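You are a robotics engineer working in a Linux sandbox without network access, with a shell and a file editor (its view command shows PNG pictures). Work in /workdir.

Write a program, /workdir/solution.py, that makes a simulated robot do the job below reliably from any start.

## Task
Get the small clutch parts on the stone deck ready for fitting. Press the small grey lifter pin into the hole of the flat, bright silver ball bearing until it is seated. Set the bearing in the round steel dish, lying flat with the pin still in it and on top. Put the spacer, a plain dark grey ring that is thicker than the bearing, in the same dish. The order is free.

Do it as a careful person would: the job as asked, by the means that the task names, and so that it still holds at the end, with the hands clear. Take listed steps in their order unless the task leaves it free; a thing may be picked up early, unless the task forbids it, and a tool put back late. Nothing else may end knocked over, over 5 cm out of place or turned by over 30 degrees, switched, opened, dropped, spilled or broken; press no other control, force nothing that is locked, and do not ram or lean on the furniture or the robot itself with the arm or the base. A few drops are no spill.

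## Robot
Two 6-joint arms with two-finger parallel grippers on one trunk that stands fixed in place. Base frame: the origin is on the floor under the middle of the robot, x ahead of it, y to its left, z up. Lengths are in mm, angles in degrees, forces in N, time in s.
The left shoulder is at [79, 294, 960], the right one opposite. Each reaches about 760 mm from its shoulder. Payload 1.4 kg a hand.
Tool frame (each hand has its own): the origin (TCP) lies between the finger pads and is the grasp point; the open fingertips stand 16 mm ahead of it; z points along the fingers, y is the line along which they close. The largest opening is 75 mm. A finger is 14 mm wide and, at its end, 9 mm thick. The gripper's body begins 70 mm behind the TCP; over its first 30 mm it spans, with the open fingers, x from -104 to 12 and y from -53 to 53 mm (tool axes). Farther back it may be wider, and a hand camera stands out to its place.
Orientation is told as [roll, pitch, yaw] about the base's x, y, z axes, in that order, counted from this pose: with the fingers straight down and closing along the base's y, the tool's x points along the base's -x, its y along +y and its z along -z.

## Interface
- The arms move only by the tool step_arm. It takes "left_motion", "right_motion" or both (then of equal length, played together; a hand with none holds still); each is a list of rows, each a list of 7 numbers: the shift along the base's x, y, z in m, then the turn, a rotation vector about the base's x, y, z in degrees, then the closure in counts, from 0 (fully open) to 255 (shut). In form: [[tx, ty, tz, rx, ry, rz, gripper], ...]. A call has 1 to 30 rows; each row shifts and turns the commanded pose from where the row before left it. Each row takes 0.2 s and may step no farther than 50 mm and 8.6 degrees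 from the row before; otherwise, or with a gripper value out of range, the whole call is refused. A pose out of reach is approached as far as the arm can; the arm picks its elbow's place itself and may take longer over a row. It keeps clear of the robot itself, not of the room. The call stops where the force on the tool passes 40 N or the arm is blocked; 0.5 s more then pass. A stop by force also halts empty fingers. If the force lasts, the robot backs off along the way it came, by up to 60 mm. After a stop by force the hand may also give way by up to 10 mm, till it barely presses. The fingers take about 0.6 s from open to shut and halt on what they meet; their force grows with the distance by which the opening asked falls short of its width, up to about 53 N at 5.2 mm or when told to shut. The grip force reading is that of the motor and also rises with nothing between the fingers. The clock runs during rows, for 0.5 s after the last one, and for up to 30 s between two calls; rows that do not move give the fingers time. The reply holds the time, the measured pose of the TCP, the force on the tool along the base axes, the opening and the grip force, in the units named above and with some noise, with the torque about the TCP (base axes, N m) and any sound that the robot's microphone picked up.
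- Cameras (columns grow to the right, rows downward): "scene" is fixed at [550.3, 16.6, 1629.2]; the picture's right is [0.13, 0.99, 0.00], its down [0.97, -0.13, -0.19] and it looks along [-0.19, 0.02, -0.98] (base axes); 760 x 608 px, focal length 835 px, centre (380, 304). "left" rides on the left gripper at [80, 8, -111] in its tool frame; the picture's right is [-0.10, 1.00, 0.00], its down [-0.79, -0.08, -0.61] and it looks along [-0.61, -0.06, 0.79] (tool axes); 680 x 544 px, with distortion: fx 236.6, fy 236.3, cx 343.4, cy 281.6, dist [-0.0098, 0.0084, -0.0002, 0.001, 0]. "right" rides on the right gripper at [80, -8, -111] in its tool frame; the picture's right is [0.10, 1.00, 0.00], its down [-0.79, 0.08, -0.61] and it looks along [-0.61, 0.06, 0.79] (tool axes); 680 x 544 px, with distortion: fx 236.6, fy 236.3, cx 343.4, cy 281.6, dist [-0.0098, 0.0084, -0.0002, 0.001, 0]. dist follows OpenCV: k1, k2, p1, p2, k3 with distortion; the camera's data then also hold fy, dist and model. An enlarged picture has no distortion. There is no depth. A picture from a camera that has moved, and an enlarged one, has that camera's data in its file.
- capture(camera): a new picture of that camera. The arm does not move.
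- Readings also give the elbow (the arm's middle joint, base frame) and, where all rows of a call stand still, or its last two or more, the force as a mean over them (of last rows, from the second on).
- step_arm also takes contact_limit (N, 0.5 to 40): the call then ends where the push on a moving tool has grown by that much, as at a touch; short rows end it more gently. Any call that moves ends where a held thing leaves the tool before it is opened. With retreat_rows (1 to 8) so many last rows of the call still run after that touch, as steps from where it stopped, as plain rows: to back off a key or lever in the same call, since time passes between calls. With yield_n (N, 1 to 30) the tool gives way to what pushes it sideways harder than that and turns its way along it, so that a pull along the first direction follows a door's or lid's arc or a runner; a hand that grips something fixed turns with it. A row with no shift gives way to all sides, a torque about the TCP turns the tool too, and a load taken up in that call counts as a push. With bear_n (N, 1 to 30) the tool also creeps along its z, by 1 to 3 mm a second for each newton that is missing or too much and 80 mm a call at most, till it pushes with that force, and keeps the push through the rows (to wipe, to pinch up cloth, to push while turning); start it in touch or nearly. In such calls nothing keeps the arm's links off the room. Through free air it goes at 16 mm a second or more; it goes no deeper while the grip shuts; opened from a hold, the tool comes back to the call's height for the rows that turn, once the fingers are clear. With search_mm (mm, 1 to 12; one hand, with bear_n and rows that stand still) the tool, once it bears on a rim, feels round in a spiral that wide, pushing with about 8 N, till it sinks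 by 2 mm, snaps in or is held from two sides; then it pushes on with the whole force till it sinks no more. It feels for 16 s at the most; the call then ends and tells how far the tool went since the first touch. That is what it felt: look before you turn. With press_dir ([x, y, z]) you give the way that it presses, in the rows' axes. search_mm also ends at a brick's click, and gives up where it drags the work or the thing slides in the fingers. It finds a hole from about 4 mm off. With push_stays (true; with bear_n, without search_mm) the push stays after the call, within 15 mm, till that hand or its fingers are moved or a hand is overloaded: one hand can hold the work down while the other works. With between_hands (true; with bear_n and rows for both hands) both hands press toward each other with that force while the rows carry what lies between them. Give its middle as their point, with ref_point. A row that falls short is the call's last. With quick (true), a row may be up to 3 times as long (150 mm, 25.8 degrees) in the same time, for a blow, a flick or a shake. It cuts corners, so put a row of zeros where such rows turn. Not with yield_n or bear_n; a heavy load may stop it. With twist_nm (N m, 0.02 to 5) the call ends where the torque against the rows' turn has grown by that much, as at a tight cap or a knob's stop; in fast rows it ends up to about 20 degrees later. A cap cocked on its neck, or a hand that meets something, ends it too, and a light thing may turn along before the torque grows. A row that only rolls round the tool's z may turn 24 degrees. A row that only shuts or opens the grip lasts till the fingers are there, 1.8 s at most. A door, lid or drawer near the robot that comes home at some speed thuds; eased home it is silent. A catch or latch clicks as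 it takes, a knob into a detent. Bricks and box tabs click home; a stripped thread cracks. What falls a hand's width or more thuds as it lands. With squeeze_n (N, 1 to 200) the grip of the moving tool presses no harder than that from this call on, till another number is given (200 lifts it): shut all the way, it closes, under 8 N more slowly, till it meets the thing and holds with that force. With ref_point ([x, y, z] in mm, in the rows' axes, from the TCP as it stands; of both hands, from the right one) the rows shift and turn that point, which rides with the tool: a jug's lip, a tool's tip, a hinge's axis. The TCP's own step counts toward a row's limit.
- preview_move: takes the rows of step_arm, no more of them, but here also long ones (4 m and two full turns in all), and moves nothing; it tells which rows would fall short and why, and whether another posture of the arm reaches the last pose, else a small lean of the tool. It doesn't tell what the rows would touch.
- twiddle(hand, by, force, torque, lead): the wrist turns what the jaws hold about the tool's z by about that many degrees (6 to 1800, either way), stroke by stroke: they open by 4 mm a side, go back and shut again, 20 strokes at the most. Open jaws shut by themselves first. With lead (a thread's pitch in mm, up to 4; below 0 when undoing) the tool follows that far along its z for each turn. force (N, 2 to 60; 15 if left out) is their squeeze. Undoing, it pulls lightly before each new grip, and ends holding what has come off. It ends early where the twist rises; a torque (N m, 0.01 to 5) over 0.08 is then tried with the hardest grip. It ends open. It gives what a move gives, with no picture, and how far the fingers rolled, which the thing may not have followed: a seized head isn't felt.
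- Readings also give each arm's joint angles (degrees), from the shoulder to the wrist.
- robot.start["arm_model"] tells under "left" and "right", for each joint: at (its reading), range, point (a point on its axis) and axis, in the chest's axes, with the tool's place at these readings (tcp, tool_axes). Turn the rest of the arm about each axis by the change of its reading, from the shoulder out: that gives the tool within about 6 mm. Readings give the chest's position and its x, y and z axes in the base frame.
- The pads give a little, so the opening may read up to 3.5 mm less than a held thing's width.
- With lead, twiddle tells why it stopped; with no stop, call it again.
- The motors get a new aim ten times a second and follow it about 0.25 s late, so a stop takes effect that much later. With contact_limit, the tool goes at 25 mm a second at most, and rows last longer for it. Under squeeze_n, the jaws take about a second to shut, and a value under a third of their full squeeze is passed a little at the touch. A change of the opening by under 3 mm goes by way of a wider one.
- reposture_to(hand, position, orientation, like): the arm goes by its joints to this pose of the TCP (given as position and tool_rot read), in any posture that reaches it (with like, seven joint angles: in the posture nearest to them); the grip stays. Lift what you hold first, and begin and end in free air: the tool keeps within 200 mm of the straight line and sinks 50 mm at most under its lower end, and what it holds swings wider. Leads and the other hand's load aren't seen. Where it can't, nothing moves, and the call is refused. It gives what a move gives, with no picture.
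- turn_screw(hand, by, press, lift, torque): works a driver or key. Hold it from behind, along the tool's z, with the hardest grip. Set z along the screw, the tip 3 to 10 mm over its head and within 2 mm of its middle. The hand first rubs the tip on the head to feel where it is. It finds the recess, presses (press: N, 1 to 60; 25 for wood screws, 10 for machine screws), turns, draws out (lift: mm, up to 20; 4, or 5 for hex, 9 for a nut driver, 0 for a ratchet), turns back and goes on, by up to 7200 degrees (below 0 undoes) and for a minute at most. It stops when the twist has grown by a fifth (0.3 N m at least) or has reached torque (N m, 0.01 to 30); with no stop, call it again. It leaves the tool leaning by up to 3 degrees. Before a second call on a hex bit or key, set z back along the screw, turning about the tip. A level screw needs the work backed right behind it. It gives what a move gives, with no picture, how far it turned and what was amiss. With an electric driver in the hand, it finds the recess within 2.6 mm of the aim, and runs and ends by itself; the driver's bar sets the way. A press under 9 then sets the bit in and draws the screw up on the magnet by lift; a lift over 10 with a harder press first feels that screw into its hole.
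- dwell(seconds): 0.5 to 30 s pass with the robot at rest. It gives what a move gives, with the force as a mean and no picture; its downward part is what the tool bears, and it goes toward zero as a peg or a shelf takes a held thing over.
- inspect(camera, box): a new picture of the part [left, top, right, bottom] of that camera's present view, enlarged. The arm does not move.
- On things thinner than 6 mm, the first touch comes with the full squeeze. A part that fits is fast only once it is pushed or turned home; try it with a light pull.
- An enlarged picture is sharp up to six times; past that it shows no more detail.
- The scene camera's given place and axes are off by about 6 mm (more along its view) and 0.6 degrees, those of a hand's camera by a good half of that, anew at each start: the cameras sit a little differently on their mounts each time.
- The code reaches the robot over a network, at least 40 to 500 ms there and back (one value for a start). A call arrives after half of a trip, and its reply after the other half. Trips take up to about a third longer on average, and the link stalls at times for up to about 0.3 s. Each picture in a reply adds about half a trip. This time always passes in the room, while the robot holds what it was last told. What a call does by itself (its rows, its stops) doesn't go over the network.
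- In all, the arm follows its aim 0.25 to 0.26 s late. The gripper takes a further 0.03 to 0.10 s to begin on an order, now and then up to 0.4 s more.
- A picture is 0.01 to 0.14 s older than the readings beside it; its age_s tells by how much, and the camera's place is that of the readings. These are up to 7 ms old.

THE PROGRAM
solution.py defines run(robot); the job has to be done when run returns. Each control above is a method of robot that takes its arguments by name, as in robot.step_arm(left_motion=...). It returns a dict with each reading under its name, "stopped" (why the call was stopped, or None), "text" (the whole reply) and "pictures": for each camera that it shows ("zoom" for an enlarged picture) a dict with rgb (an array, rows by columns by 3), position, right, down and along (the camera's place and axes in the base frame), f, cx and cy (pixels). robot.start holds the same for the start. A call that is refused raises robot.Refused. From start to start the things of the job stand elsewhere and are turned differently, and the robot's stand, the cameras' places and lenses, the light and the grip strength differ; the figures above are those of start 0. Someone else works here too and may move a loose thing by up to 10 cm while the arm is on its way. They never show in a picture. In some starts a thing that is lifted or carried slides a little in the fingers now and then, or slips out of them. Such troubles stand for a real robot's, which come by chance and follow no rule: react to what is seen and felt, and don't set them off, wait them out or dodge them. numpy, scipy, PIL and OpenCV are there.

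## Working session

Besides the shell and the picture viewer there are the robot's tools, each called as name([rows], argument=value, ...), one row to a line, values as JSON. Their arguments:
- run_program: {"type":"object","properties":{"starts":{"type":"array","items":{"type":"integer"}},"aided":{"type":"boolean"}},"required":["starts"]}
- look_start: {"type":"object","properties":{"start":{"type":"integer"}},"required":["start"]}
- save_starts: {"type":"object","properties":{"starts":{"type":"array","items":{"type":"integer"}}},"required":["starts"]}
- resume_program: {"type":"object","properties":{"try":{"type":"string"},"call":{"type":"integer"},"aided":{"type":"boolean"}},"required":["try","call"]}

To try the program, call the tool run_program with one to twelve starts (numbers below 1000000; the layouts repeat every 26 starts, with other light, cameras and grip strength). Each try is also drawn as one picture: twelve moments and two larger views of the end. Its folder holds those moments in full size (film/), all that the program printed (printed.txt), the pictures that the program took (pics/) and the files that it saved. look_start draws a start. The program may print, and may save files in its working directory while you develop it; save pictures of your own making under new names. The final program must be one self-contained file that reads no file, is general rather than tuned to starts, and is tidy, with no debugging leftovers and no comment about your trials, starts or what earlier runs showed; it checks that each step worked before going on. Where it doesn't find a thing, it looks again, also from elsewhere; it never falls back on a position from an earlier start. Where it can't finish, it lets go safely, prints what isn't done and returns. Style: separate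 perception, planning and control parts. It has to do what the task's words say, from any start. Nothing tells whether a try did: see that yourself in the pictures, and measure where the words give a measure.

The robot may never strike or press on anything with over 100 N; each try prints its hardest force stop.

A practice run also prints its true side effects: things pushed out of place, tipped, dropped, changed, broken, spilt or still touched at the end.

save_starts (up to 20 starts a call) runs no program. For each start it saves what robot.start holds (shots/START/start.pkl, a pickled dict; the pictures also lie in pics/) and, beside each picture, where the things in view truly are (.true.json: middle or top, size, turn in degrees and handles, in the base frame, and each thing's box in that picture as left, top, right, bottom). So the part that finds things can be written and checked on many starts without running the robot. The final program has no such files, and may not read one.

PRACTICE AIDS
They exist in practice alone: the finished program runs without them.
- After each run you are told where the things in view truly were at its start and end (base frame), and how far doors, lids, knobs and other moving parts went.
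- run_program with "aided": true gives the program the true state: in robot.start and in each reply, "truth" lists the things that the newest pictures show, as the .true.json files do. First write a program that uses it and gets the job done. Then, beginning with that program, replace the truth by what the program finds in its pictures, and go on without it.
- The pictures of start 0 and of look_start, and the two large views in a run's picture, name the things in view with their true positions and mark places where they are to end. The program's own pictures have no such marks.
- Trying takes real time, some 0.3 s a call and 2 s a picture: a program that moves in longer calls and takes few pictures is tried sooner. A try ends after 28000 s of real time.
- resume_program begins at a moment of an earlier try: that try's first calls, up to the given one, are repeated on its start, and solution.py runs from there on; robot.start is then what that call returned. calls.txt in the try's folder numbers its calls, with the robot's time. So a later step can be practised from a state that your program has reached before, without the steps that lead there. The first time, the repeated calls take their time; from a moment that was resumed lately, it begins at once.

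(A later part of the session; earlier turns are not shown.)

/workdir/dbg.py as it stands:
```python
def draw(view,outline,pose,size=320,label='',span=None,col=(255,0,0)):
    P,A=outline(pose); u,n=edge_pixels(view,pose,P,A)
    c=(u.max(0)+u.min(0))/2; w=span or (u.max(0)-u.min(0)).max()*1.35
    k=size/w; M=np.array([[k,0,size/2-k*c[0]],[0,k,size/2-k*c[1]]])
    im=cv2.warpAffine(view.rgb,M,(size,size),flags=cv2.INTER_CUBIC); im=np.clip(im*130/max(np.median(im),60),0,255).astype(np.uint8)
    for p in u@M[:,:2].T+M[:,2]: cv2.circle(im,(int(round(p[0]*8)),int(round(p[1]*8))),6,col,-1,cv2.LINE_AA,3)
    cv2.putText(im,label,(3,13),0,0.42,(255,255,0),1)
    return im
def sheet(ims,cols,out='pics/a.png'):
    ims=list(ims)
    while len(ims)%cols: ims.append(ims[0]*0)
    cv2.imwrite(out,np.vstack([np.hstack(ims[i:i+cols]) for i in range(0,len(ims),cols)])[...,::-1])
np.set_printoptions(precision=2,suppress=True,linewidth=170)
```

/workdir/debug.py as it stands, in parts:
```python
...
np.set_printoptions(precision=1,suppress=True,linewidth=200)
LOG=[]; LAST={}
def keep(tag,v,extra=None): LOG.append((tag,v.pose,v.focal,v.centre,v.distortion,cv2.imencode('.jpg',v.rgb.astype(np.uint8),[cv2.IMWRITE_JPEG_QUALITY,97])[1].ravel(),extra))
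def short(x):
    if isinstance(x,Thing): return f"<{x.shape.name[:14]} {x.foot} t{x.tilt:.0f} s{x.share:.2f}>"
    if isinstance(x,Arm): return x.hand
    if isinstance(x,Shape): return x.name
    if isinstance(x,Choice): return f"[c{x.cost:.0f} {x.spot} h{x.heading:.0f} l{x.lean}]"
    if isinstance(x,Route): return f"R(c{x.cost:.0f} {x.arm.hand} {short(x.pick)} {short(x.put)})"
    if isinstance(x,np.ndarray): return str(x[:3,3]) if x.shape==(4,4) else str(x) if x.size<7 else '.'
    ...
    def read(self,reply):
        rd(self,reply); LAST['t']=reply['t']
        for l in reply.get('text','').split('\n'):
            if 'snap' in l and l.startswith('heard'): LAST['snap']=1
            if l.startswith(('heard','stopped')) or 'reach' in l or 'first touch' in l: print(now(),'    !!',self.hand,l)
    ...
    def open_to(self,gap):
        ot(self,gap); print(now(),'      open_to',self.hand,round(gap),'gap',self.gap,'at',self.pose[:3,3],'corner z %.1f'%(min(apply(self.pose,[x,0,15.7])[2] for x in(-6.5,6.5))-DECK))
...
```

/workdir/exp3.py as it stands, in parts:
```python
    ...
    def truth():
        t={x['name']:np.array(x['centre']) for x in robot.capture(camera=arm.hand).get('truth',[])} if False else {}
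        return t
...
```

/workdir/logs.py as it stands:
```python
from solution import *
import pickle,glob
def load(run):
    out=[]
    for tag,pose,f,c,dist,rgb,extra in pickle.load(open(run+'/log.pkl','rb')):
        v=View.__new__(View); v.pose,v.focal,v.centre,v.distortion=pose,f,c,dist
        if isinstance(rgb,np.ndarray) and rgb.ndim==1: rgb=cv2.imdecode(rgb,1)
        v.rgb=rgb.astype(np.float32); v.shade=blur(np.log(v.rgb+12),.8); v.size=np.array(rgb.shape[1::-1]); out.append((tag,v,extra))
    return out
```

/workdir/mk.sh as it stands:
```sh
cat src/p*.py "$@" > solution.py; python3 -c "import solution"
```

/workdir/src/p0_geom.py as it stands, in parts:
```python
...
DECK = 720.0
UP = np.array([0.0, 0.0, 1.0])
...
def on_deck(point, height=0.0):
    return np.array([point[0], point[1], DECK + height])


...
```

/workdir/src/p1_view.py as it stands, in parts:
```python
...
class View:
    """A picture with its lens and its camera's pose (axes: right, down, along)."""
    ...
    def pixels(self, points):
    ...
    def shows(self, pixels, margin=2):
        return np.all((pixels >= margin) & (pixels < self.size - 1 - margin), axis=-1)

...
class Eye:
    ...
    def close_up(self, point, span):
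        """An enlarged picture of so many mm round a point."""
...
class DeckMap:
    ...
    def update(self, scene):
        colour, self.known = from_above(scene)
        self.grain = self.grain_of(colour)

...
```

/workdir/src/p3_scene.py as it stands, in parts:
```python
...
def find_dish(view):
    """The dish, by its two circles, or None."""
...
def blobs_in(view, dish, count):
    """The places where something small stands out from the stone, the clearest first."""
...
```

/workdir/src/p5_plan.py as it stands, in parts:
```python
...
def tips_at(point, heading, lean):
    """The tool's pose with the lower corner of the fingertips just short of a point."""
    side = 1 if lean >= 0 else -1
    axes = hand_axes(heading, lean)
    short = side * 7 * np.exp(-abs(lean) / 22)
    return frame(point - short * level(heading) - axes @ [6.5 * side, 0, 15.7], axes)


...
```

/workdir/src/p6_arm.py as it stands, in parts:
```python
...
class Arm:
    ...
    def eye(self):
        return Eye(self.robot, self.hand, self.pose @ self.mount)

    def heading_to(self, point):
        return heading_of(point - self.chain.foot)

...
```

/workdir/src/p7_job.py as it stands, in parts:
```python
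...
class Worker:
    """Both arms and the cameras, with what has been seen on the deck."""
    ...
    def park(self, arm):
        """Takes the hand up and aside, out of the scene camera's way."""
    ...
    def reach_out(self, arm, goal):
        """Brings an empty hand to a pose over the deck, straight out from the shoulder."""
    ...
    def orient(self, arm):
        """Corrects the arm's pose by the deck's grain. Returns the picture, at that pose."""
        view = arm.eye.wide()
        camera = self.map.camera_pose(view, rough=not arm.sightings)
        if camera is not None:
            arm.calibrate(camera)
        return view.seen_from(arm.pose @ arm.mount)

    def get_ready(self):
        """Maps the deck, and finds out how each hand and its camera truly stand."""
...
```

View /workdir/pics/a.png

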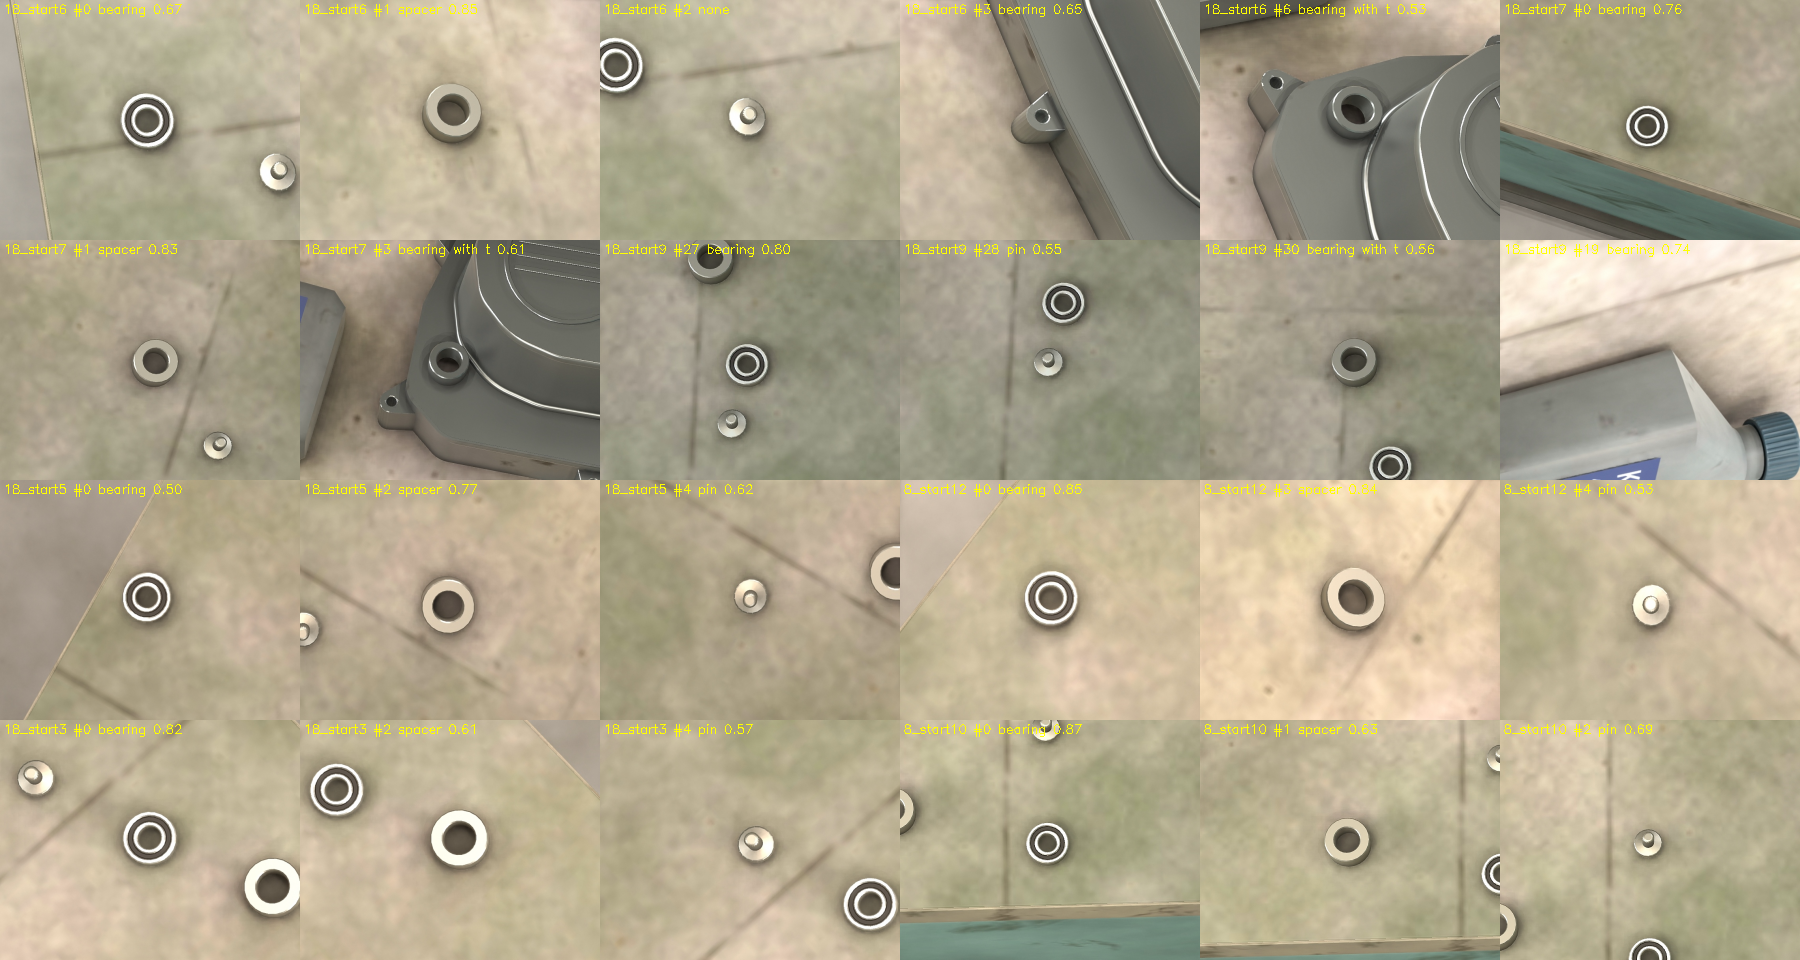

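```bash
cd /workdir && python3 - <<'E'
p='debug.py'; s=open(p).read()
s=s.replace("LOG=[]; LAST={}\n","""LOG=[]; LAST={}
import builtins
def print(*a,**k):
    k.pop('flush',0)
    if 'f' not in LAST: LAST['f']=open('trace.txt','w')
    builtins.print(*a,file=LAST['f'],flush=True)
    if a and str(a[0]).startswith(('Trouble','Done','Not done','pictures')): builtins.print(*a)
""")
open(p,'w').write(s)
E
cat > exp5.py <<'E'


def _run(robot):
    w=Worker(robot); w.get_ready()
    for arm in w.arms: w.park(arm)
    r=robot.capture(camera='scene'); truth={t['name']:t['centre'] for t in r['truth']}
    scene=View(r['pictures']['scene']); keep('scene',scene,truth); w.map.update(scene)
    dish=find_dish(scene)
    for place in blobs_in(scene,dish,7): keep('zoom',w.scene.close_up(place+6*UP,75),place)
    left,right=w.arms
    for arm,point in ((right,(520,-90)),(right,(520,-290)),(left,(520,110))):
        point=on_deck(point,120); arm.open_to(75)
        w.reach_out(arm,tips_at(point,arm.heading_to(point),22)); v=w.orient(arm); keep('hand',v,arm.hand)
        off=dish.foot-on_deck(truth['steel parts dish'])
        for n in ('clutch release bearing','spacer ring','clutch lifter pin'):
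            if n in truth and point[1]>-200:
                p=on_deck(truth[n])+off
                if v.shows(v.pixels(p),10): keep('handzoom',arm.eye.close_up(p+6*UP,75),(p,n))
E
sh mk.sh debug.py exp5.py; rm -f trace.txt
```

```text
(no output)
```

run_program(starts=[26,27,28,29,30,31,32,33,34,35,36,37], aided=true)

```text
start 26: the program ran to its end; ended at 97 s after 52 calls; force stops 0; side effects: none; picture: runs/019_start26/film.png
truly, at the start (base frame, mm): clutch release bearing middle [460.0, -123.0, 724.0], turned -48.0 degrees; steel parts dish middle [523.0, 166.0, 741.0], turned -120.0 degrees; spacer ring middle [566.0, 5.0, 727.0], turned -31.0 degrees; clutch lifter pin middle [540.0, -130.0, 731.0], turned -90.0 degrees
truly, at the end (base frame, mm): clutch release bearing middle [460.0, -123.0, 724.0], turned -48.0 degrees; steel parts dish middle [523.0, 166.0, 741.0], turned -120.0 degrees; spacer ring middle [566.0, 5.0, 727.0], turned -31.0 degrees; clutch lifter pin middle [540.0, -130.0, 731.0], turned -90.0 degrees; oil bottle middle [782.0, 248.0, 748.0], turned 2.0 degrees; clutch cover middle [870.0, -22.0, 781.0], turned -82.0 degrees; bottle cap middle [806.0, 360.0, 748.0], turned 2.0 degrees; oil dipstick middle [868.0, -101.0, 827.0], turned -82.0 degrees; rag middle [490.0, -689.0, 727.0]; low stool middle [764.0, -375.0, 800.0], turned -90.0 degrees
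pictures 21 real 143

start 27: the program ran to its end; ended at 94 s after 52 calls; force stops 0; side effects: none; picture: runs/019_start27/film.png
truly, at the start (base frame, mm): clutch release bearing middle [543.0, 22.0, 724.0], turned 73.0 degrees; steel parts dish middle [574.0, 180.0, 741.0], turned 59.0 degrees; spacer ring middle [641.0, -33.0, 727.0], turned 41.0 degrees; clutch lifter pin middle [540.0, -180.0, 731.0], turned -90.0 degrees
truly, at the end (base frame, mm): clutch release bearing middle [543.0, 22.0, 724.0], turned 73.0 degrees; steel parts dish middle [574.0, 180.0, 741.0], turned 59.0 degrees; spacer ring middle [641.0, -33.0, 727.0], turned 41.0 degrees; oil bottle middle [782.0, 198.0, 748.0], turned 2.0 degrees; clutch lifter pin middle [540.0, -180.0, 731.0], turned -90.0 degrees; bottle cap middle [806.0, 310.0, 748.0], turned 2.0 degrees; clutch cover middle [870.0, -72.0, 781.0], turned -82.0 degrees; oil dipstick middle [868.0, -151.0, 827.0], turned -82.0 degrees; low stool middle [764.0, -425.0, 800.0], turned -90.0 degrees
pictures 21 real 134

start 28: the program ran to its end; ended at 85 s after 52 calls; force stops 0; side effects: none; picture: runs/019_start28/film.png
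truly, at the start (base frame, mm): clutch release bearing middle [555.0, -182.0, 724.0], turned -68.0 degrees; steel parts dish middle [576.0, 130.0, 741.0], turned -91.0 degrees; spacer ring middle [658.0, -107.0, 727.0], turned -56.0 degrees; rag middle [540.0, -689.0, 727.0]
truly, at the end (base frame, mm): clutch release bearing middle [555.0, -182.0, 724.0], turned -68.0 degrees; steel parts dish middle [576.0, 130.0, 741.0], turned -91.0 degrees; spacer ring middle [658.0, -107.0, 727.0], turned -56.0 degrees; clutch lifter pin middle [590.0, -130.0, 731.0], turned -90.0 degrees; oil bottle middle [832.0, 248.0, 748.0], turned 2.0 degrees; clutch cover middle [920.0, -22.0, 781.0], turned -82.0 degrees; bottle cap middle [856.0, 360.0, 748.0], turned 2.0 degrees; oil dipstick middle [918.0, -101.0, 827.0], turned -82.0 degrees; rag middle [540.0, -689.0, 727.0]
pictures 21 real 135

start 29: the program ran to its end; ended at 92 s after 52 calls; force stops 0; side effects: none; picture: runs/019_start29/film.png
truly, at the start (base frame, mm): clutch release bearing middle [568.0, -66.0, 724.0], turned 96.0 degrees; steel parts dish middle [577.0, 228.0, 741.0], turned -59.0 degrees; spacer ring middle [539.0, -2.0, 727.0], turned 40.0 degrees; rag middle [541.0, -689.0, 727.0]
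truly, at the end (base frame, mm): clutch release bearing middle [568.0, -66.0, 724.0], turned 96.0 degrees; steel parts dish middle [577.0, 228.0, 741.0], turned -59.0 degrees; spacer ring middle [539.0, -2.0, 727.0], turned 40.0 degrees; clutch lifter pin middle [590.0, -130.0, 731.0], turned -90.0 degrees; oil bottle middle [832.0, 248.0, 748.0], turned 2.0 degrees; clutch cover middle [920.0, -22.0, 781.0], turned -82.0 degrees; bottle cap middle [856.0, 360.0, 748.0], turned 2.0 degrees; oil dipstick middle [918.0, -101.0, 827.0], turned -82.0 degrees
pictures 21 real 136

start 30: the program ran to its end; ended at 93 s after 52 calls; force stops 0; side effects: none; picture: runs/019_start30/film.png
truly, at the start (base frame, mm): clutch release bearing middle [531.0, -145.0, 724.0], turned -136.0 degrees; steel parts dish middle [569.0, 28.0, 741.0], turned 173.0 degrees; spacer ring middle [715.0, -13.0, 727.0], turned 24.0 degrees; clutch lifter pin middle [590.0, -130.0, 731.0], turned -90.0 degrees
truly, at the end (base frame, mm): clutch release bearing middle [531.0, -145.0, 724.0], turned -136.0 degrees; steel parts dish middle [569.0, 28.0, 741.0], turned 173.0 degrees; spacer ring middle [715.0, -13.0, 727.0], turned 24.0 degrees; clutch lifter pin middle [590.0, -130.0, 731.0], turned -90.0 degrees; oil bottle middle [832.0, 248.0, 748.0], turned 2.0 degrees; clutch cover middle [920.0, -22.0, 781.0], turned -82.0 degrees; bottle cap middle [856.0, 360.0, 748.0], turned 2.0 degrees; oil dipstick middle [918.0, -101.0, 827.0], turned -82.0 degrees
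pictures 21 real 141

start 31: the program ran to its end; ended at 105 s after 52 calls; force stops 0; side effects: none; picture: runs/019_start31/film.png
truly, at the start (base frame, mm): clutch release bearing middle [496.0, -39.0, 724.0], turned -37.0 degrees; steel parts dish middle [532.0, 243.0, 741.0], turned -93.0 degrees; spacer ring middle [654.0, -78.0, 727.0], turned -159.0 degrees; clutch lifter pin middle [590.0, -130.0, 731.0], turned -90.0 degrees
truly, at the end (base frame, mm): clutch release bearing middle [496.0, -39.0, 724.0], turned -37.0 degrees; steel parts dish middle [532.0, 243.0, 741.0], turned -93.0 degrees; spacer ring middle [654.0, -78.0, 727.0], turned -159.0 degrees; clutch lifter pin middle [590.0, -130.0, 731.0], turned -90.0 degrees; oil bottle middle [832.0, 248.0, 748.0], turned 2.0 degrees; clutch cover middle [920.0, -22.0, 781.0], turned -82.0 degrees; bottle cap middle [856.0, 360.0, 748.0], turned 2.0 degrees
pictures 21 real 147

start 32: the program ran to its end; ended at 101 s after 52 calls; force stops 0; side effects: none; picture: runs/019_start32/film.png
truly, at the start (base frame, mm): clutch release bearing middle [479.0, -93.0, 724.0], turned -53.0 degrees; steel parts dish middle [582.0, 243.0, 741.0], turned -54.0 degrees; spacer ring middle [656.0, 14.0, 727.0], turned 148.0 degrees; rag middle [491.0, -689.0, 727.0]; driver chuck middle [545.0, -779.0, 870.0], turned to 0.0 degrees (shut 0.0, open 360.0); clutch lifter pin middle [540.0, -130.0, 731.0], turned -90.0 degrees
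truly, at the end (base frame, mm): clutch release bearing middle [479.0, -93.0, 724.0], turned -53.0 degrees; steel parts dish middle [582.0, 243.0, 741.0], turned -54.0 degrees; spacer ring middle [656.0, 14.0, 727.0], turned 148.0 degrees; clutch lifter pin middle [540.0, -130.0, 731.0], turned -90.0 degrees; oil bottle middle [782.0, 248.0, 748.0], turned 2.0 degrees; clutch cover middle [870.0, -22.0, 781.0], turned -82.0 degrees; bottle cap middle [806.0, 360.0, 748.0], turned 2.0 degrees; oil dipstick middle [868.0, -101.0, 827.0], turned -82.0 degrees; low stool middle [764.0, -375.0, 800.0], turned -90.0 degrees; rag middle [491.0, -689.0, 727.0]
truly, parts that move: driver chuck turns from 0 (shut) to 360 (open) degrees: 0 at the start, 0 to 0 on the way, 0 at the end
pictures 21 real 149

start 33: the program ran to its end; ended at 95 s after 52 calls; force stops 0; side effects: none; picture: runs/019_start33/film.png
truly, at the start (base frame, mm): clutch release bearing middle [446.0, 38.0, 724.0], turned -120.0 degrees; steel parts dish middle [501.0, 264.0, 741.0], turned 137.0 degrees; spacer ring middle [581.0, -74.0, 727.0], turned 106.0 degrees; clutch lifter pin middle [540.0, -130.0, 731.0], turned -90.0 degrees
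truly, at the end (base frame, mm): clutch release bearing middle [446.0, 38.0, 724.0], turned -120.0 degrees; steel parts dish middle [501.0, 264.0, 741.0], turned 137.0 degrees; spacer ring middle [581.0, -74.0, 727.0], turned 106.0 degrees; clutch lifter pin middle [540.0, -130.0, 731.0], turned -90.0 degrees; oil bottle middle [782.0, 248.0, 748.0], turned 2.0 degrees; clutch cover middle [870.0, -22.0, 781.0], turned -82.0 degrees; bottle cap middle [806.0, 360.0, 748.0], turned 2.0 degrees; oil dipstick middle [868.0, -101.0, 827.0], turned -82.0 degrees; low stool middle [764.0, -375.0, 800.0], turned -90.0 degrees; rag middle [491.0, -689.0, 727.0]
pictures 21 real 141

start 34: the program ran to its end; ended at 87 s after 52 calls; force stops 0; side effects: none; picture: runs/019_start34/film.png
truly, at the start (base frame, mm): clutch release bearing middle [581.0, -16.0, 724.0], turned -149.0 degrees; steel parts dish middle [546.0, 98.0, 741.0], turned -89.0 degrees; spacer ring middle [654.0, 27.0, 727.0], turned 156.0 degrees
truly, at the end (base frame, mm): clutch release bearing middle [581.0, -16.0, 724.0], turned -149.0 degrees; steel parts dish middle [546.0, 98.0, 741.0], turned -89.0 degrees; spacer ring middle [654.0, 27.0, 727.0], turned 156.0 degrees; clutch lifter pin middle [590.0, -180.0, 731.0], turned -90.0 degrees; oil bottle middle [832.0, 198.0, 748.0], turned 2.0 degrees; bottle cap middle [856.0, 310.0, 748.0], turned 2.0 degrees
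pictures 21 real 137

start 35: the program ran to its end; ended at 107 s after 52 calls; force stops 0; side effects: none; picture: runs/019_start35/film.png
truly, at the start (base frame, mm): clutch release bearing middle [581.0, -138.0, 724.0], turned -8.0 degrees; steel parts dish middle [534.0, 123.0, 741.0], turned -73.0 degrees; spacer ring middle [653.0, -112.0, 727.0], turned 150.0 degrees; clutch lifter pin middle [540.0, -130.0, 731.0], turned -90.0 degrees
truly, at the end (base frame, mm): clutch release bearing middle [581.0, -138.0, 724.0], turned -8.0 degrees; steel parts dish middle [534.0, 123.0, 741.0], turned -73.0 degrees; spacer ring middle [653.0, -112.0, 727.0], turned 150.0 degrees; clutch lifter pin middle [540.0, -130.0, 731.0], turned -90.0 degrees; oil bottle middle [782.0, 248.0, 748.0], turned 2.0 degrees; clutch cover middle [870.0, -22.0, 781.0], turned -82.0 degrees; bottle cap middle [806.0, 360.0, 748.0], turned 2.0 degrees; oil dipstick middle [868.0, -101.0, 827.0], turned -82.0 degrees; rag middle [490.0, -689.0, 727.0]; low stool middle [764.0, -375.0, 800.0], turned -90.0 degrees
pictures 21 real 156

start 36: the program ran to its end; ended at 90 s after 52 calls; force stops 0; side effects: none; picture: runs/019_start36/film.png
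truly, at the start (base frame, mm): clutch release bearing middle [511.0, -179.0, 724.0], turned 30.0 degrees; steel parts dish middle [590.0, 119.0, 741.0], turned -71.0 degrees; spacer ring middle [535.0, -77.0, 727.0], turned -47.0 degrees; rag middle [540.0, -739.0, 727.0]; driver chuck middle [594.0, -830.0, 870.0], turned to 0.0 degrees (shut 0.0, open 360.0)
truly, at the end (base frame, mm): clutch release bearing middle [511.0, -179.0, 724.0], turned 30.0 degrees; steel parts dish middle [590.0, 119.0, 741.0], turned -71.0 degrees; spacer ring middle [535.0, -77.0, 727.0], turned -47.0 degrees; clutch lifter pin middle [590.0, -180.0, 731.0], turned -90.0 degrees; oil bottle middle [832.0, 198.0, 748.0], turned 2.0 degrees; bottle cap middle [856.0, 310.0, 748.0], turned 2.0 degrees; clutch cover middle [920.0, -72.0, 781.0], turned -82.0 degrees
truly, parts that move: driver chuck turns from 0 (shut) to 360 (open) degrees: 0 at the start, 0 to 0 on the way, 0 at the end
pictures 21 real 141

start 37: the program ran to its end; ended at 111 s after 51 calls; force stops 0; side effects: none; picture: runs/019_start37/film.png
truly, at the start (base frame, mm): clutch release bearing middle [434.0, -138.0, 724.0], turned 147.0 degrees; steel parts dish middle [488.0, 148.0, 741.0], turned -95.0 degrees; spacer ring middle [578.0, -191.0, 727.0], turned 174.0 degrees; rag middle [440.0, -739.0, 727.0]; clutch lifter pin middle [490.0, -180.0, 731.0], turned -90.0 degrees; driver chuck middle [494.0, -830.0, 870.0], turned to 0.0 degrees (shut 0.0, open 360.0)
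truly, at the end (base frame, mm): clutch release bearing middle [434.0, -138.0, 724.0], turned 147.0 degrees; steel parts dish middle [488.0, 148.0, 741.0], turned -95.0 degrees; spacer ring middle [578.0, -191.0, 727.0], turned 174.0 degrees; oil bottle middle [732.0, 198.0, 748.0], turned 2.0 degrees; clutch lifter pin middle [490.0, -180.0, 731.0], turned -90.0 degrees; bottle cap middle [756.0, 310.0, 748.0], turned 2.0 degrees; clutch cover middle [820.0, -72.0, 781.0], turned -82.0 degrees; low stool middle [714.0, -425.0, 800.0], turned -90.0 degrees; oil dipstick middle [818.0, -151.0, 827.0], turned -82.0 degrees
truly, parts that move: driver chuck turns from 0 (shut) to 360 (open) degrees: 0 at the start, 0 to 0 on the way, 0 at the end
pictures 20 real 155
```

run_program(starts=[38,39,40,41,42,43,44,45,46,47,48,49], aided=true)

```text
start 38: the program ran to its end; ended at 98 s after 52 calls; force stops 0; side effects: none; picture: runs/020_start38/film.png
truly, at the start (base frame, mm): clutch release bearing middle [473.0, -5.0, 724.0], turned 12.0 degrees; steel parts dish middle [489.0, 239.0, 741.0], turned -89.0 degrees; spacer ring middle [671.0, 93.0, 727.0], turned 176.0 degrees; rag middle [491.0, -689.0, 727.0]; driver chuck middle [545.0, -779.0, 870.0], turned to 0.0 degrees (shut 0.0, open 360.0); driver trigger middle [518.0, -824.0, 831.0], slid to -0.0 (shut 0.0, open 7.0); 9 mm T-wrench middle [687.0, -664.0, 727.0], turned 155.0 degrees; cordless driver middle [510.0, -837.0, 808.0], turned 59.0 degrees; low stool middle [764.0, -375.0, 800.0], turned -90.0 degrees
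truly, at the end (base frame, mm): clutch release bearing middle [473.0, -5.0, 724.0], turned 12.0 degrees; steel parts dish middle [489.0, 239.0, 741.0], turned -89.0 degrees; spacer ring middle [671.0, 93.0, 727.0], turned 176.0 degrees; clutch lifter pin middle [540.0, -130.0, 731.0], turned -90.0 degrees; oil bottle middle [782.0, 248.0, 748.0], turned 2.0 degrees; clutch cover middle [870.0, -22.0, 781.0], turned -82.0 degrees; bottle cap middle [806.0, 360.0, 748.0], turned 2.0 degrees; oil dipstick middle [868.0, -101.0, 827.0], turned -82.0 degrees; low stool middle [764.0, -375.0, 800.0], turned -90.0 degrees; rag middle [491.0, -689.0, 727.0]
truly, parts that move: driver chuck turns from 0 (shut) to 360 (open) degrees: 0 at the start, 0 to 0 on the way, 0 at the end; driver trigger slides from 0 (shut) to 7 (open) mm: -0 at the start, -0 to -0 on the way, -0 at the end
pictures 21 real 148

start 39: the program ran to its end; ended at 96 s after 52 calls; force stops 0; side effects: none; picture: runs/020_start39/film.png
truly, at the start (base frame, mm): clutch release bearing middle [562.0, 54.0, 724.0], turned 126.0 degrees; steel parts dish middle [555.0, 233.0, 741.0], turned -10.0 degrees; spacer ring middle [603.0, -24.0, 727.0], turned -39.0 degrees; clutch lifter pin middle [590.0, -80.0, 731.0], turned -90.0 degrees
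truly, at the end (base frame, mm): clutch release bearing middle [562.0, 54.0, 724.0], turned 126.0 degrees; steel parts dish middle [555.0, 233.0, 741.0], turned -10.0 degrees; spacer ring middle [603.0, -24.0, 727.0], turned -39.0 degrees; clutch lifter pin middle [590.0, -80.0, 731.0], turned -90.0 degrees; oil bottle middle [832.0, 298.0, 748.0], turned 2.0 degrees; clutch cover middle [920.0, 28.0, 781.0], turned -82.0 degrees; rag middle [540.0, -639.0, 727.0]
truly, parts that move: driver chuck turns from 0 (shut) to 360 (open) degrees: 0 at the start, 0 to 0 on the way, 0 at the end
pictures 21 real 146

start 40: the program ran to its end; ended at 101 s after 52 calls; force stops 0; side effects: none; picture: runs/020_start40/film.png
truly, at the start (base frame, mm): clutch release bearing middle [560.0, 77.0, 724.0], turned -107.0 degrees; steel parts dish middle [487.0, 266.0, 741.0], turned -103.0 degrees; spacer ring middle [600.0, -124.0, 727.0], turned 141.0 degrees; clutch lifter pin middle [540.0, -130.0, 731.0], turned -90.0 degrees
truly, at the end (base frame, mm): clutch release bearing middle [560.0, 77.0, 724.0], turned -107.0 degrees; steel parts dish middle [487.0, 266.0, 741.0], turned -103.0 degrees; spacer ring middle [600.0, -124.0, 727.0], turned 141.0 degrees; clutch lifter pin middle [540.0, -130.0, 731.0], turned -90.0 degrees; oil bottle middle [782.0, 248.0, 748.0], turned 2.0 degrees; bottle cap middle [806.0, 360.0, 748.0], turned 2.0 degrees; clutch cover middle [870.0, -22.0, 781.0], turned -82.0 degrees; oil dipstick middle [868.0, -101.0, 827.0], turned -82.0 degrees; low stool middle [764.0, -375.0, 800.0], turned -90.0 degrees
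pictures 21 real 168

start 41: the program ran to its end; ended at 95 s after 51 calls; force stops 0; side effects: none; picture: runs/020_start41/film.png
truly, at the start (base frame, mm): clutch release bearing middle [434.0, -171.0, 724.0], turned -51.0 degrees; steel parts dish middle [459.0, 288.0, 741.0], turned -8.0 degrees; spacer ring middle [416.0, 4.0, 727.0], turned 160.0 degrees; rag middle [440.0, -689.0, 727.0]; clutch lifter pin middle [490.0, -130.0, 731.0], turned -90.0 degrees; driver chuck middle [494.0, -780.0, 870.0], turned to 0.0 degrees (shut 0.0, open 360.0); low stool middle [714.0, -375.0, 800.0], turned -90.0 degrees
truly, at the end (base frame, mm): clutch release bearing middle [434.0, -171.0, 724.0], turned -51.0 degrees; steel parts dish middle [459.0, 288.0, 741.0], turned -8.0 degrees; spacer ring middle [416.0, 4.0, 727.0], turned 160.0 degrees; oil bottle middle [732.0, 248.0, 748.0], turned 2.0 degrees; clutch lifter pin middle [490.0, -130.0, 731.0], turned -90.0 degrees; clutch cover middle [820.0, -22.0, 781.0], turned -82.0 degrees; bottle cap middle [756.0, 360.0, 748.0], turned 2.0 degrees; oil dipstick middle [818.0, -101.0, 827.0], turned -82.0 degrees; low stool middle [714.0, -375.0, 800.0], turned -90.0 degrees; rag middle [440.0, -689.0, 727.0]
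truly, parts that move: driver chuck turns from 0 (shut) to 360 (open) degrees: 0 at the start, 0 to 0 on the way, 0 at the end
pictures 20 real 164

start 42: the program ran to its end; ended at 92 s after 51 calls; force stops 0; side effects: none; picture: runs/020_start42/film.png
truly, at the start (base frame, mm): clutch release bearing middle [446.0, -157.0, 724.0], turned 35.0 degrees; steel parts dish middle [502.0, 114.0, 741.0], turned 60.0 degrees; spacer ring middle [507.0, -106.0, 727.0], turned -100.0 degrees; rag middle [440.0, -739.0, 727.0]; driver chuck middle [494.0, -830.0, 870.0], turned to 0.0 degrees (shut 0.0, open 360.0); driver trigger middle [468.0, -874.0, 831.0], slid to -0.0 (shut 0.0, open 7.0); 9 mm T-wrench middle [636.0, -715.0, 727.0], turned 155.0 degrees; cordless driver middle [460.0, -887.0, 808.0], turned 59.0 degrees; low stool middle [714.0, -425.0, 800.0], turned -90.0 degrees
truly, at the end (base frame, mm): clutch release bearing middle [446.0, -157.0, 724.0], turned 35.0 degrees; steel parts dish middle [502.0, 114.0, 741.0], turned 60.0 degrees; spacer ring middle [507.0, -106.0, 727.0], turned -100.0 degrees; oil bottle middle [732.0, 198.0, 748.0], turned 2.0 degrees; clutch lifter pin middle [490.0, -180.0, 731.0], turned -90.0 degrees; bottle cap middle [756.0, 310.0, 748.0], turned 2.0 degrees; clutch cover middle [820.0, -72.0, 781.0], turned -82.0 degrees; oil dipstick middle [818.0, -151.0, 827.0], turned -82.0 degrees; low stool middle [714.0, -425.0, 800.0], turned -90.0 degrees
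truly, parts that move: driver chuck turns from 0 (shut) to 360 (open) degrees: 0 at the start, 0 to 0 on the way, 0 at the end; driver trigger slides from 0 (shut) to 7 (open) mm: -0 at the start, -0 to -0 on the way, -0 at the end
pictures 20 real 156

start 43: the program ran to its end; ended at 101 s after 52 calls; force stops 0; side effects: none; picture: runs/020_start43/film.png
truly, at the start (base frame, mm): clutch release bearing middle [473.0, -49.0, 724.0], turned 78.0 degrees; steel parts dish middle [561.0, 154.0, 741.0], turned 33.0 degrees; spacer ring middle [648.0, -13.0, 727.0], turned -96.0 degrees; rag middle [491.0, -639.0, 727.0]; clutch lifter pin middle [540.0, -80.0, 731.0], turned -90.0 degrees; driver chuck middle [545.0, -729.0, 870.0], turned to 0.0 degrees (shut 0.0, open 360.0); cordless driver middle [510.0, -787.0, 808.0], turned 59.0 degrees
truly, at the end (base frame, mm): clutch release bearing middle [473.0, -49.0, 724.0], turned 78.0 degrees; steel parts dish middle [561.0, 154.0, 741.0], turned 33.0 degrees; spacer ring middle [648.0, -13.0, 727.0], turned -96.0 degrees; clutch lifter pin middle [540.0, -80.0, 731.0], turned -90.0 degrees; oil bottle middle [782.0, 298.0, 748.0], turned 2.0 degrees; clutch cover middle [870.0, 28.0, 781.0], turned -82.0 degrees; oil dipstick middle [868.0, -51.0, 827.0], turned -82.0 degrees; rag middle [491.0, -639.0, 727.0]; driver chuck middle [545.0, -729.0, 870.0], turned to 0.0 degrees (shut 0.0, open 360.0); bottle cap middle [806.0, 410.0, 748.0], turned 2.0 degrees; low stool middle [764.0, -325.0, 800.0], turned -90.0 degrees
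truly, parts that move: driver chuck turns from 0 (shut) to 360 (open) degrees: 0 at the start, 0 to 0 on the way, 0 at the end
pictures 21 real 171

start 44: the program ran to its end; ended at 100 s after 52 calls; force stops 0; side effects: none; picture: runs/020_start44/film.png
truly, at the start (base frame, mm): clutch release bearing middle [494.0, -151.0, 724.0], turned -104.0 degrees; steel parts dish middle [521.0, 217.0, 741.0], turned -127.0 degrees; spacer ring middle [570.0, 13.0, 727.0], turned -140.0 degrees; rag middle [490.0, -689.0, 727.0]
truly, at the end (base frame, mm): clutch release bearing middle [494.0, -151.0, 724.0], turned -104.0 degrees; steel parts dish middle [521.0, 217.0, 741.0], turned -127.0 degrees; spacer ring middle [570.0, 13.0, 727.0], turned -140.0 degrees; clutch lifter pin middle [540.0, -130.0, 731.0], turned -90.0 degrees; oil bottle middle [782.0, 248.0, 748.0], turned 2.0 degrees; clutch cover middle [870.0, -22.0, 781.0], turned -82.0 degrees; bottle cap middle [806.0, 360.0, 748.0], turned 2.0 degrees; oil dipstick middle [868.0, -101.0, 827.0], turned -82.0 degrees; rag middle [490.0, -689.0, 727.0]
pictures 21 real 162

start 45: the program ran to its end; ended at 90 s after 49 calls; force stops 0; side effects: none; picture: runs/020_start45/film.png
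truly, at the start (base frame, mm): clutch release bearing middle [409.0, -135.0, 724.0], turned 126.0 degrees; steel parts dish middle [563.0, 144.0, 741.0], turned -178.0 degrees; spacer ring middle [583.0, -159.0, 727.0], turned 163.0 degrees; clutch lifter pin middle [490.0, -180.0, 731.0], turned -90.0 degrees
truly, at the end (base frame, mm): clutch release bearing middle [409.0, -135.0, 724.0], turned 126.0 degrees; steel parts dish middle [563.0, 144.0, 741.0], turned -178.0 degrees; spacer ring middle [583.0, -159.0, 727.0], turned 163.0 degrees; oil bottle middle [732.0, 198.0, 748.0], turned 2.0 degrees; clutch lifter pin middle [490.0, -180.0, 731.0], turned -90.0 degrees; bottle cap middle [756.0, 310.0, 748.0], turned 2.0 degrees; clutch cover middle [820.0, -72.0, 781.0], turned -82.0 degrees; low stool middle [714.0, -425.0, 800.0], turned -90.0 degrees; oil dipstick middle [818.0, -151.0, 827.0], turned -82.0 degrees
pictures 18 real 151

start 46: the program ran to its end; ended at 90 s after 52 calls; force stops 0; side effects: none; picture: runs/020_start46/film.png
truly, at the start (base frame, mm): clutch release bearing middle [684.0, -135.0, 724.0], turned -33.0 degrees; steel parts dish middle [631.0, 112.0, 741.0], turned 170.0 degrees; spacer ring middle [643.0, -4.0, 727.0], turned 165.0 degrees; clutch lifter pin middle [590.0, -180.0, 731.0], turned -90.0 degrees
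truly, at the end (base frame, mm): clutch release bearing middle [684.0, -135.0, 724.0], turned -33.0 degrees; steel parts dish middle [631.0, 112.0, 741.0], turned 170.0 degrees; spacer ring middle [643.0, -4.0, 727.0], turned 165.0 degrees; clutch lifter pin middle [590.0, -180.0, 731.0], turned -90.0 degrees; oil bottle middle [832.0, 198.0, 748.0], turned 2.0 degrees; bottle cap middle [856.0, 310.0, 748.0], turned 2.0 degrees; clutch cover middle [920.0, -72.0, 781.0], turned -82.0 degrees
pictures 21 real 143

start 47: the program crashed; ended at 26 s after 12 calls; force stops 0; side effects: none; picture: runs/020_start47/film.png
truly, at the start (base frame, mm): clutch release bearing middle [448.0, -99.0, 724.0], turned -63.0 degrees; steel parts dish middle [478.0, 182.0, 741.0], turned 124.0 degrees; spacer ring middle [533.0, -127.0, 727.0], turned 109.0 degrees; clutch lifter pin middle [490.0, -130.0, 731.0], turned -90.0 degrees; low stool middle [714.0, -375.0, 800.0], turned -90.0 degrees; oil bottle middle [732.0, 248.0, 748.0], turned 2.0 degrees
truly, at the end (base frame, mm): clutch release bearing middle [448.0, -99.0, 724.0], turned -63.0 degrees; steel parts dish middle [478.0, 182.0, 741.0], turned 124.0 degrees; spacer ring middle [533.0, -127.0, 727.0], turned 109.0 degrees; clutch lifter pin middle [490.0, -130.0, 731.0], turned -90.0 degrees; low stool middle [714.0, -375.0, 800.0], turned -90.0 degrees; rag middle [440.0, -689.0, 727.0]
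pictures 2 real 28
Traceback (most recent call last):
  File "solution.py", line 1602, in run
    try: _run(robot)
         ~~~~^^^^^^^
  File "solution.py", line 1608, in _run
    w=Worker(robot); w.get_ready()
                     ~~~~~~~~~~~^^
  File "solution.py", line 1189, in get_ready
    self.reach_out(arm, tips_at(point, arm.heading_to(point), 22))
    ~~~~~~~~~~~~~~^^^^^^^^^^^^^^^^^^^^^^^^^^^^^^^^^^^^^^^^^^^^^^^^
  File "solution.py", line 1165, in reach_out
    arm.move(raised(goal, 30), 150)
    ~~~~~~~~^^^^^^^^^^^^^^^^^^^^^^^
  File "solution.py", line 1109, in move
    self.sag += 0.5 * np.clip(self.follow([(goal, 0)], speed), -1.5, 1.5)
                              ~~~~~~~~~~~^^^^^^^^^^^^^^^^^^^^
  File "solution.py", line 1586, in follow
    r=fo(self,legs,speed)
  File "solution.py", line 1094, in follow
    raise Trouble("a pose is out of the %s arm's reach" % self.hand)
<run_path>.Trouble: a pose is out of the left arm's reach

start 48: the program ran to its end; ended at 104 s after 52 calls; force stops 0; side effects: none; picture: runs/020_start48/film.png
truly, at the start (base frame, mm): clutch release bearing middle [487.0, -196.0, 724.0], turned -1.0 degrees; steel parts dish middle [495.0, 68.0, 741.0], turned 167.0 degrees; spacer ring middle [594.0, -67.0, 727.0], turned -56.0 degrees; rag middle [490.0, -739.0, 727.0]; driver chuck middle [544.0, -830.0, 870.0], turned to 0.0 degrees (shut 0.0, open 360.0); cordless driver middle [510.0, -887.0, 808.0], turned 59.0 degrees; 9 mm T-wrench middle [686.0, -715.0, 727.0], turned 155.0 degrees
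truly, at the end (base frame, mm): clutch release bearing middle [487.0, -196.0, 724.0], turned -1.0 degrees; steel parts dish middle [495.0, 68.0, 741.0], turned 167.0 degrees; spacer ring middle [594.0, -67.0, 727.0], turned -56.0 degrees; oil bottle middle [782.0, 198.0, 748.0], turned 2.0 degrees; clutch lifter pin middle [540.0, -180.0, 731.0], turned -90.0 degrees; bottle cap middle [806.0, 310.0, 748.0], turned 2.0 degrees; clutch cover middle [870.0, -72.0, 781.0], turned -82.0 degrees
truly, parts that move: driver chuck turns from 0 (shut) to 360 (open) degrees: 0 at the start, 0 to 0 on the way, 0 at the end
pictures 21 real 171

start 49: the program ran to its end; ended at 93 s after 52 calls; force stops 0; side effects: none; picture: runs/020_start49/film.png
truly, at the start (base frame, mm): clutch release bearing middle [536.0, -56.0, 724.0], turned -73.0 degrees; steel parts dish middle [620.0, 110.0, 741.0], turned 116.0 degrees; spacer ring middle [606.0, -23.0, 727.0], turned 117.0 degrees; clutch lifter pin middle [590.0, -180.0, 731.0], turned -90.0 degrees
truly, at the end (base frame, mm): clutch release bearing middle [536.0, -56.0, 724.0], turned -73.0 degrees; steel parts dish middle [620.0, 110.0, 741.0], turned 116.0 degrees; spacer ring middle [606.0, -23.0, 727.0], turned 117.0 degrees; clutch lifter pin middle [590.0, -180.0, 731.0], turned -90.0 degrees; oil bottle middle [832.0, 198.0, 748.0], turned 2.0 degrees; bottle cap middle [856.0, 310.0, 748.0], turned 2.0 degrees
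pictures 21 real 142
```

```bash
cd /workdir && cat > t_v.py <<'E'
from logs import *
exec(open('dbg.py').read())
ims=[]
for run in sorted(glob.glob('runs/019_*')+glob.glob('runs/020_*')):
    L=load(run); tag,v,truth=L[0]
    im=v.rgb.astype(np.uint8).copy()
    P=np.array([[x,y,DECK] for x,y in ((400,-300),(720,-300),(720,370),(400,370))],float)
    cv2.polylines(im,[v.pixels(P).astype(np.int32)],True,(255,0,0),2)
    for i,(t,z,p) in enumerate(L):
        if t=='zoom': cv2.circle(im,tuple(v.pixels(p).astype(int)),22,(0,0,255),2); 
    im=cv2.resize(im,(300,240),interpolation=cv2.INTER_AREA); cv2.putText(im,run[-2:],(3,13),0,0.5,(255,255,0),1); ims.append(im)
sheet(ims,6)
E
python3 t_v.py
```

```text
Traceback (most recent call last):
  File "/workdir/t_v.py", line 5, in <module>
    L=load(run); tag,v,truth=L[0]
                             ~^^^
IndexError: list index out of range
```

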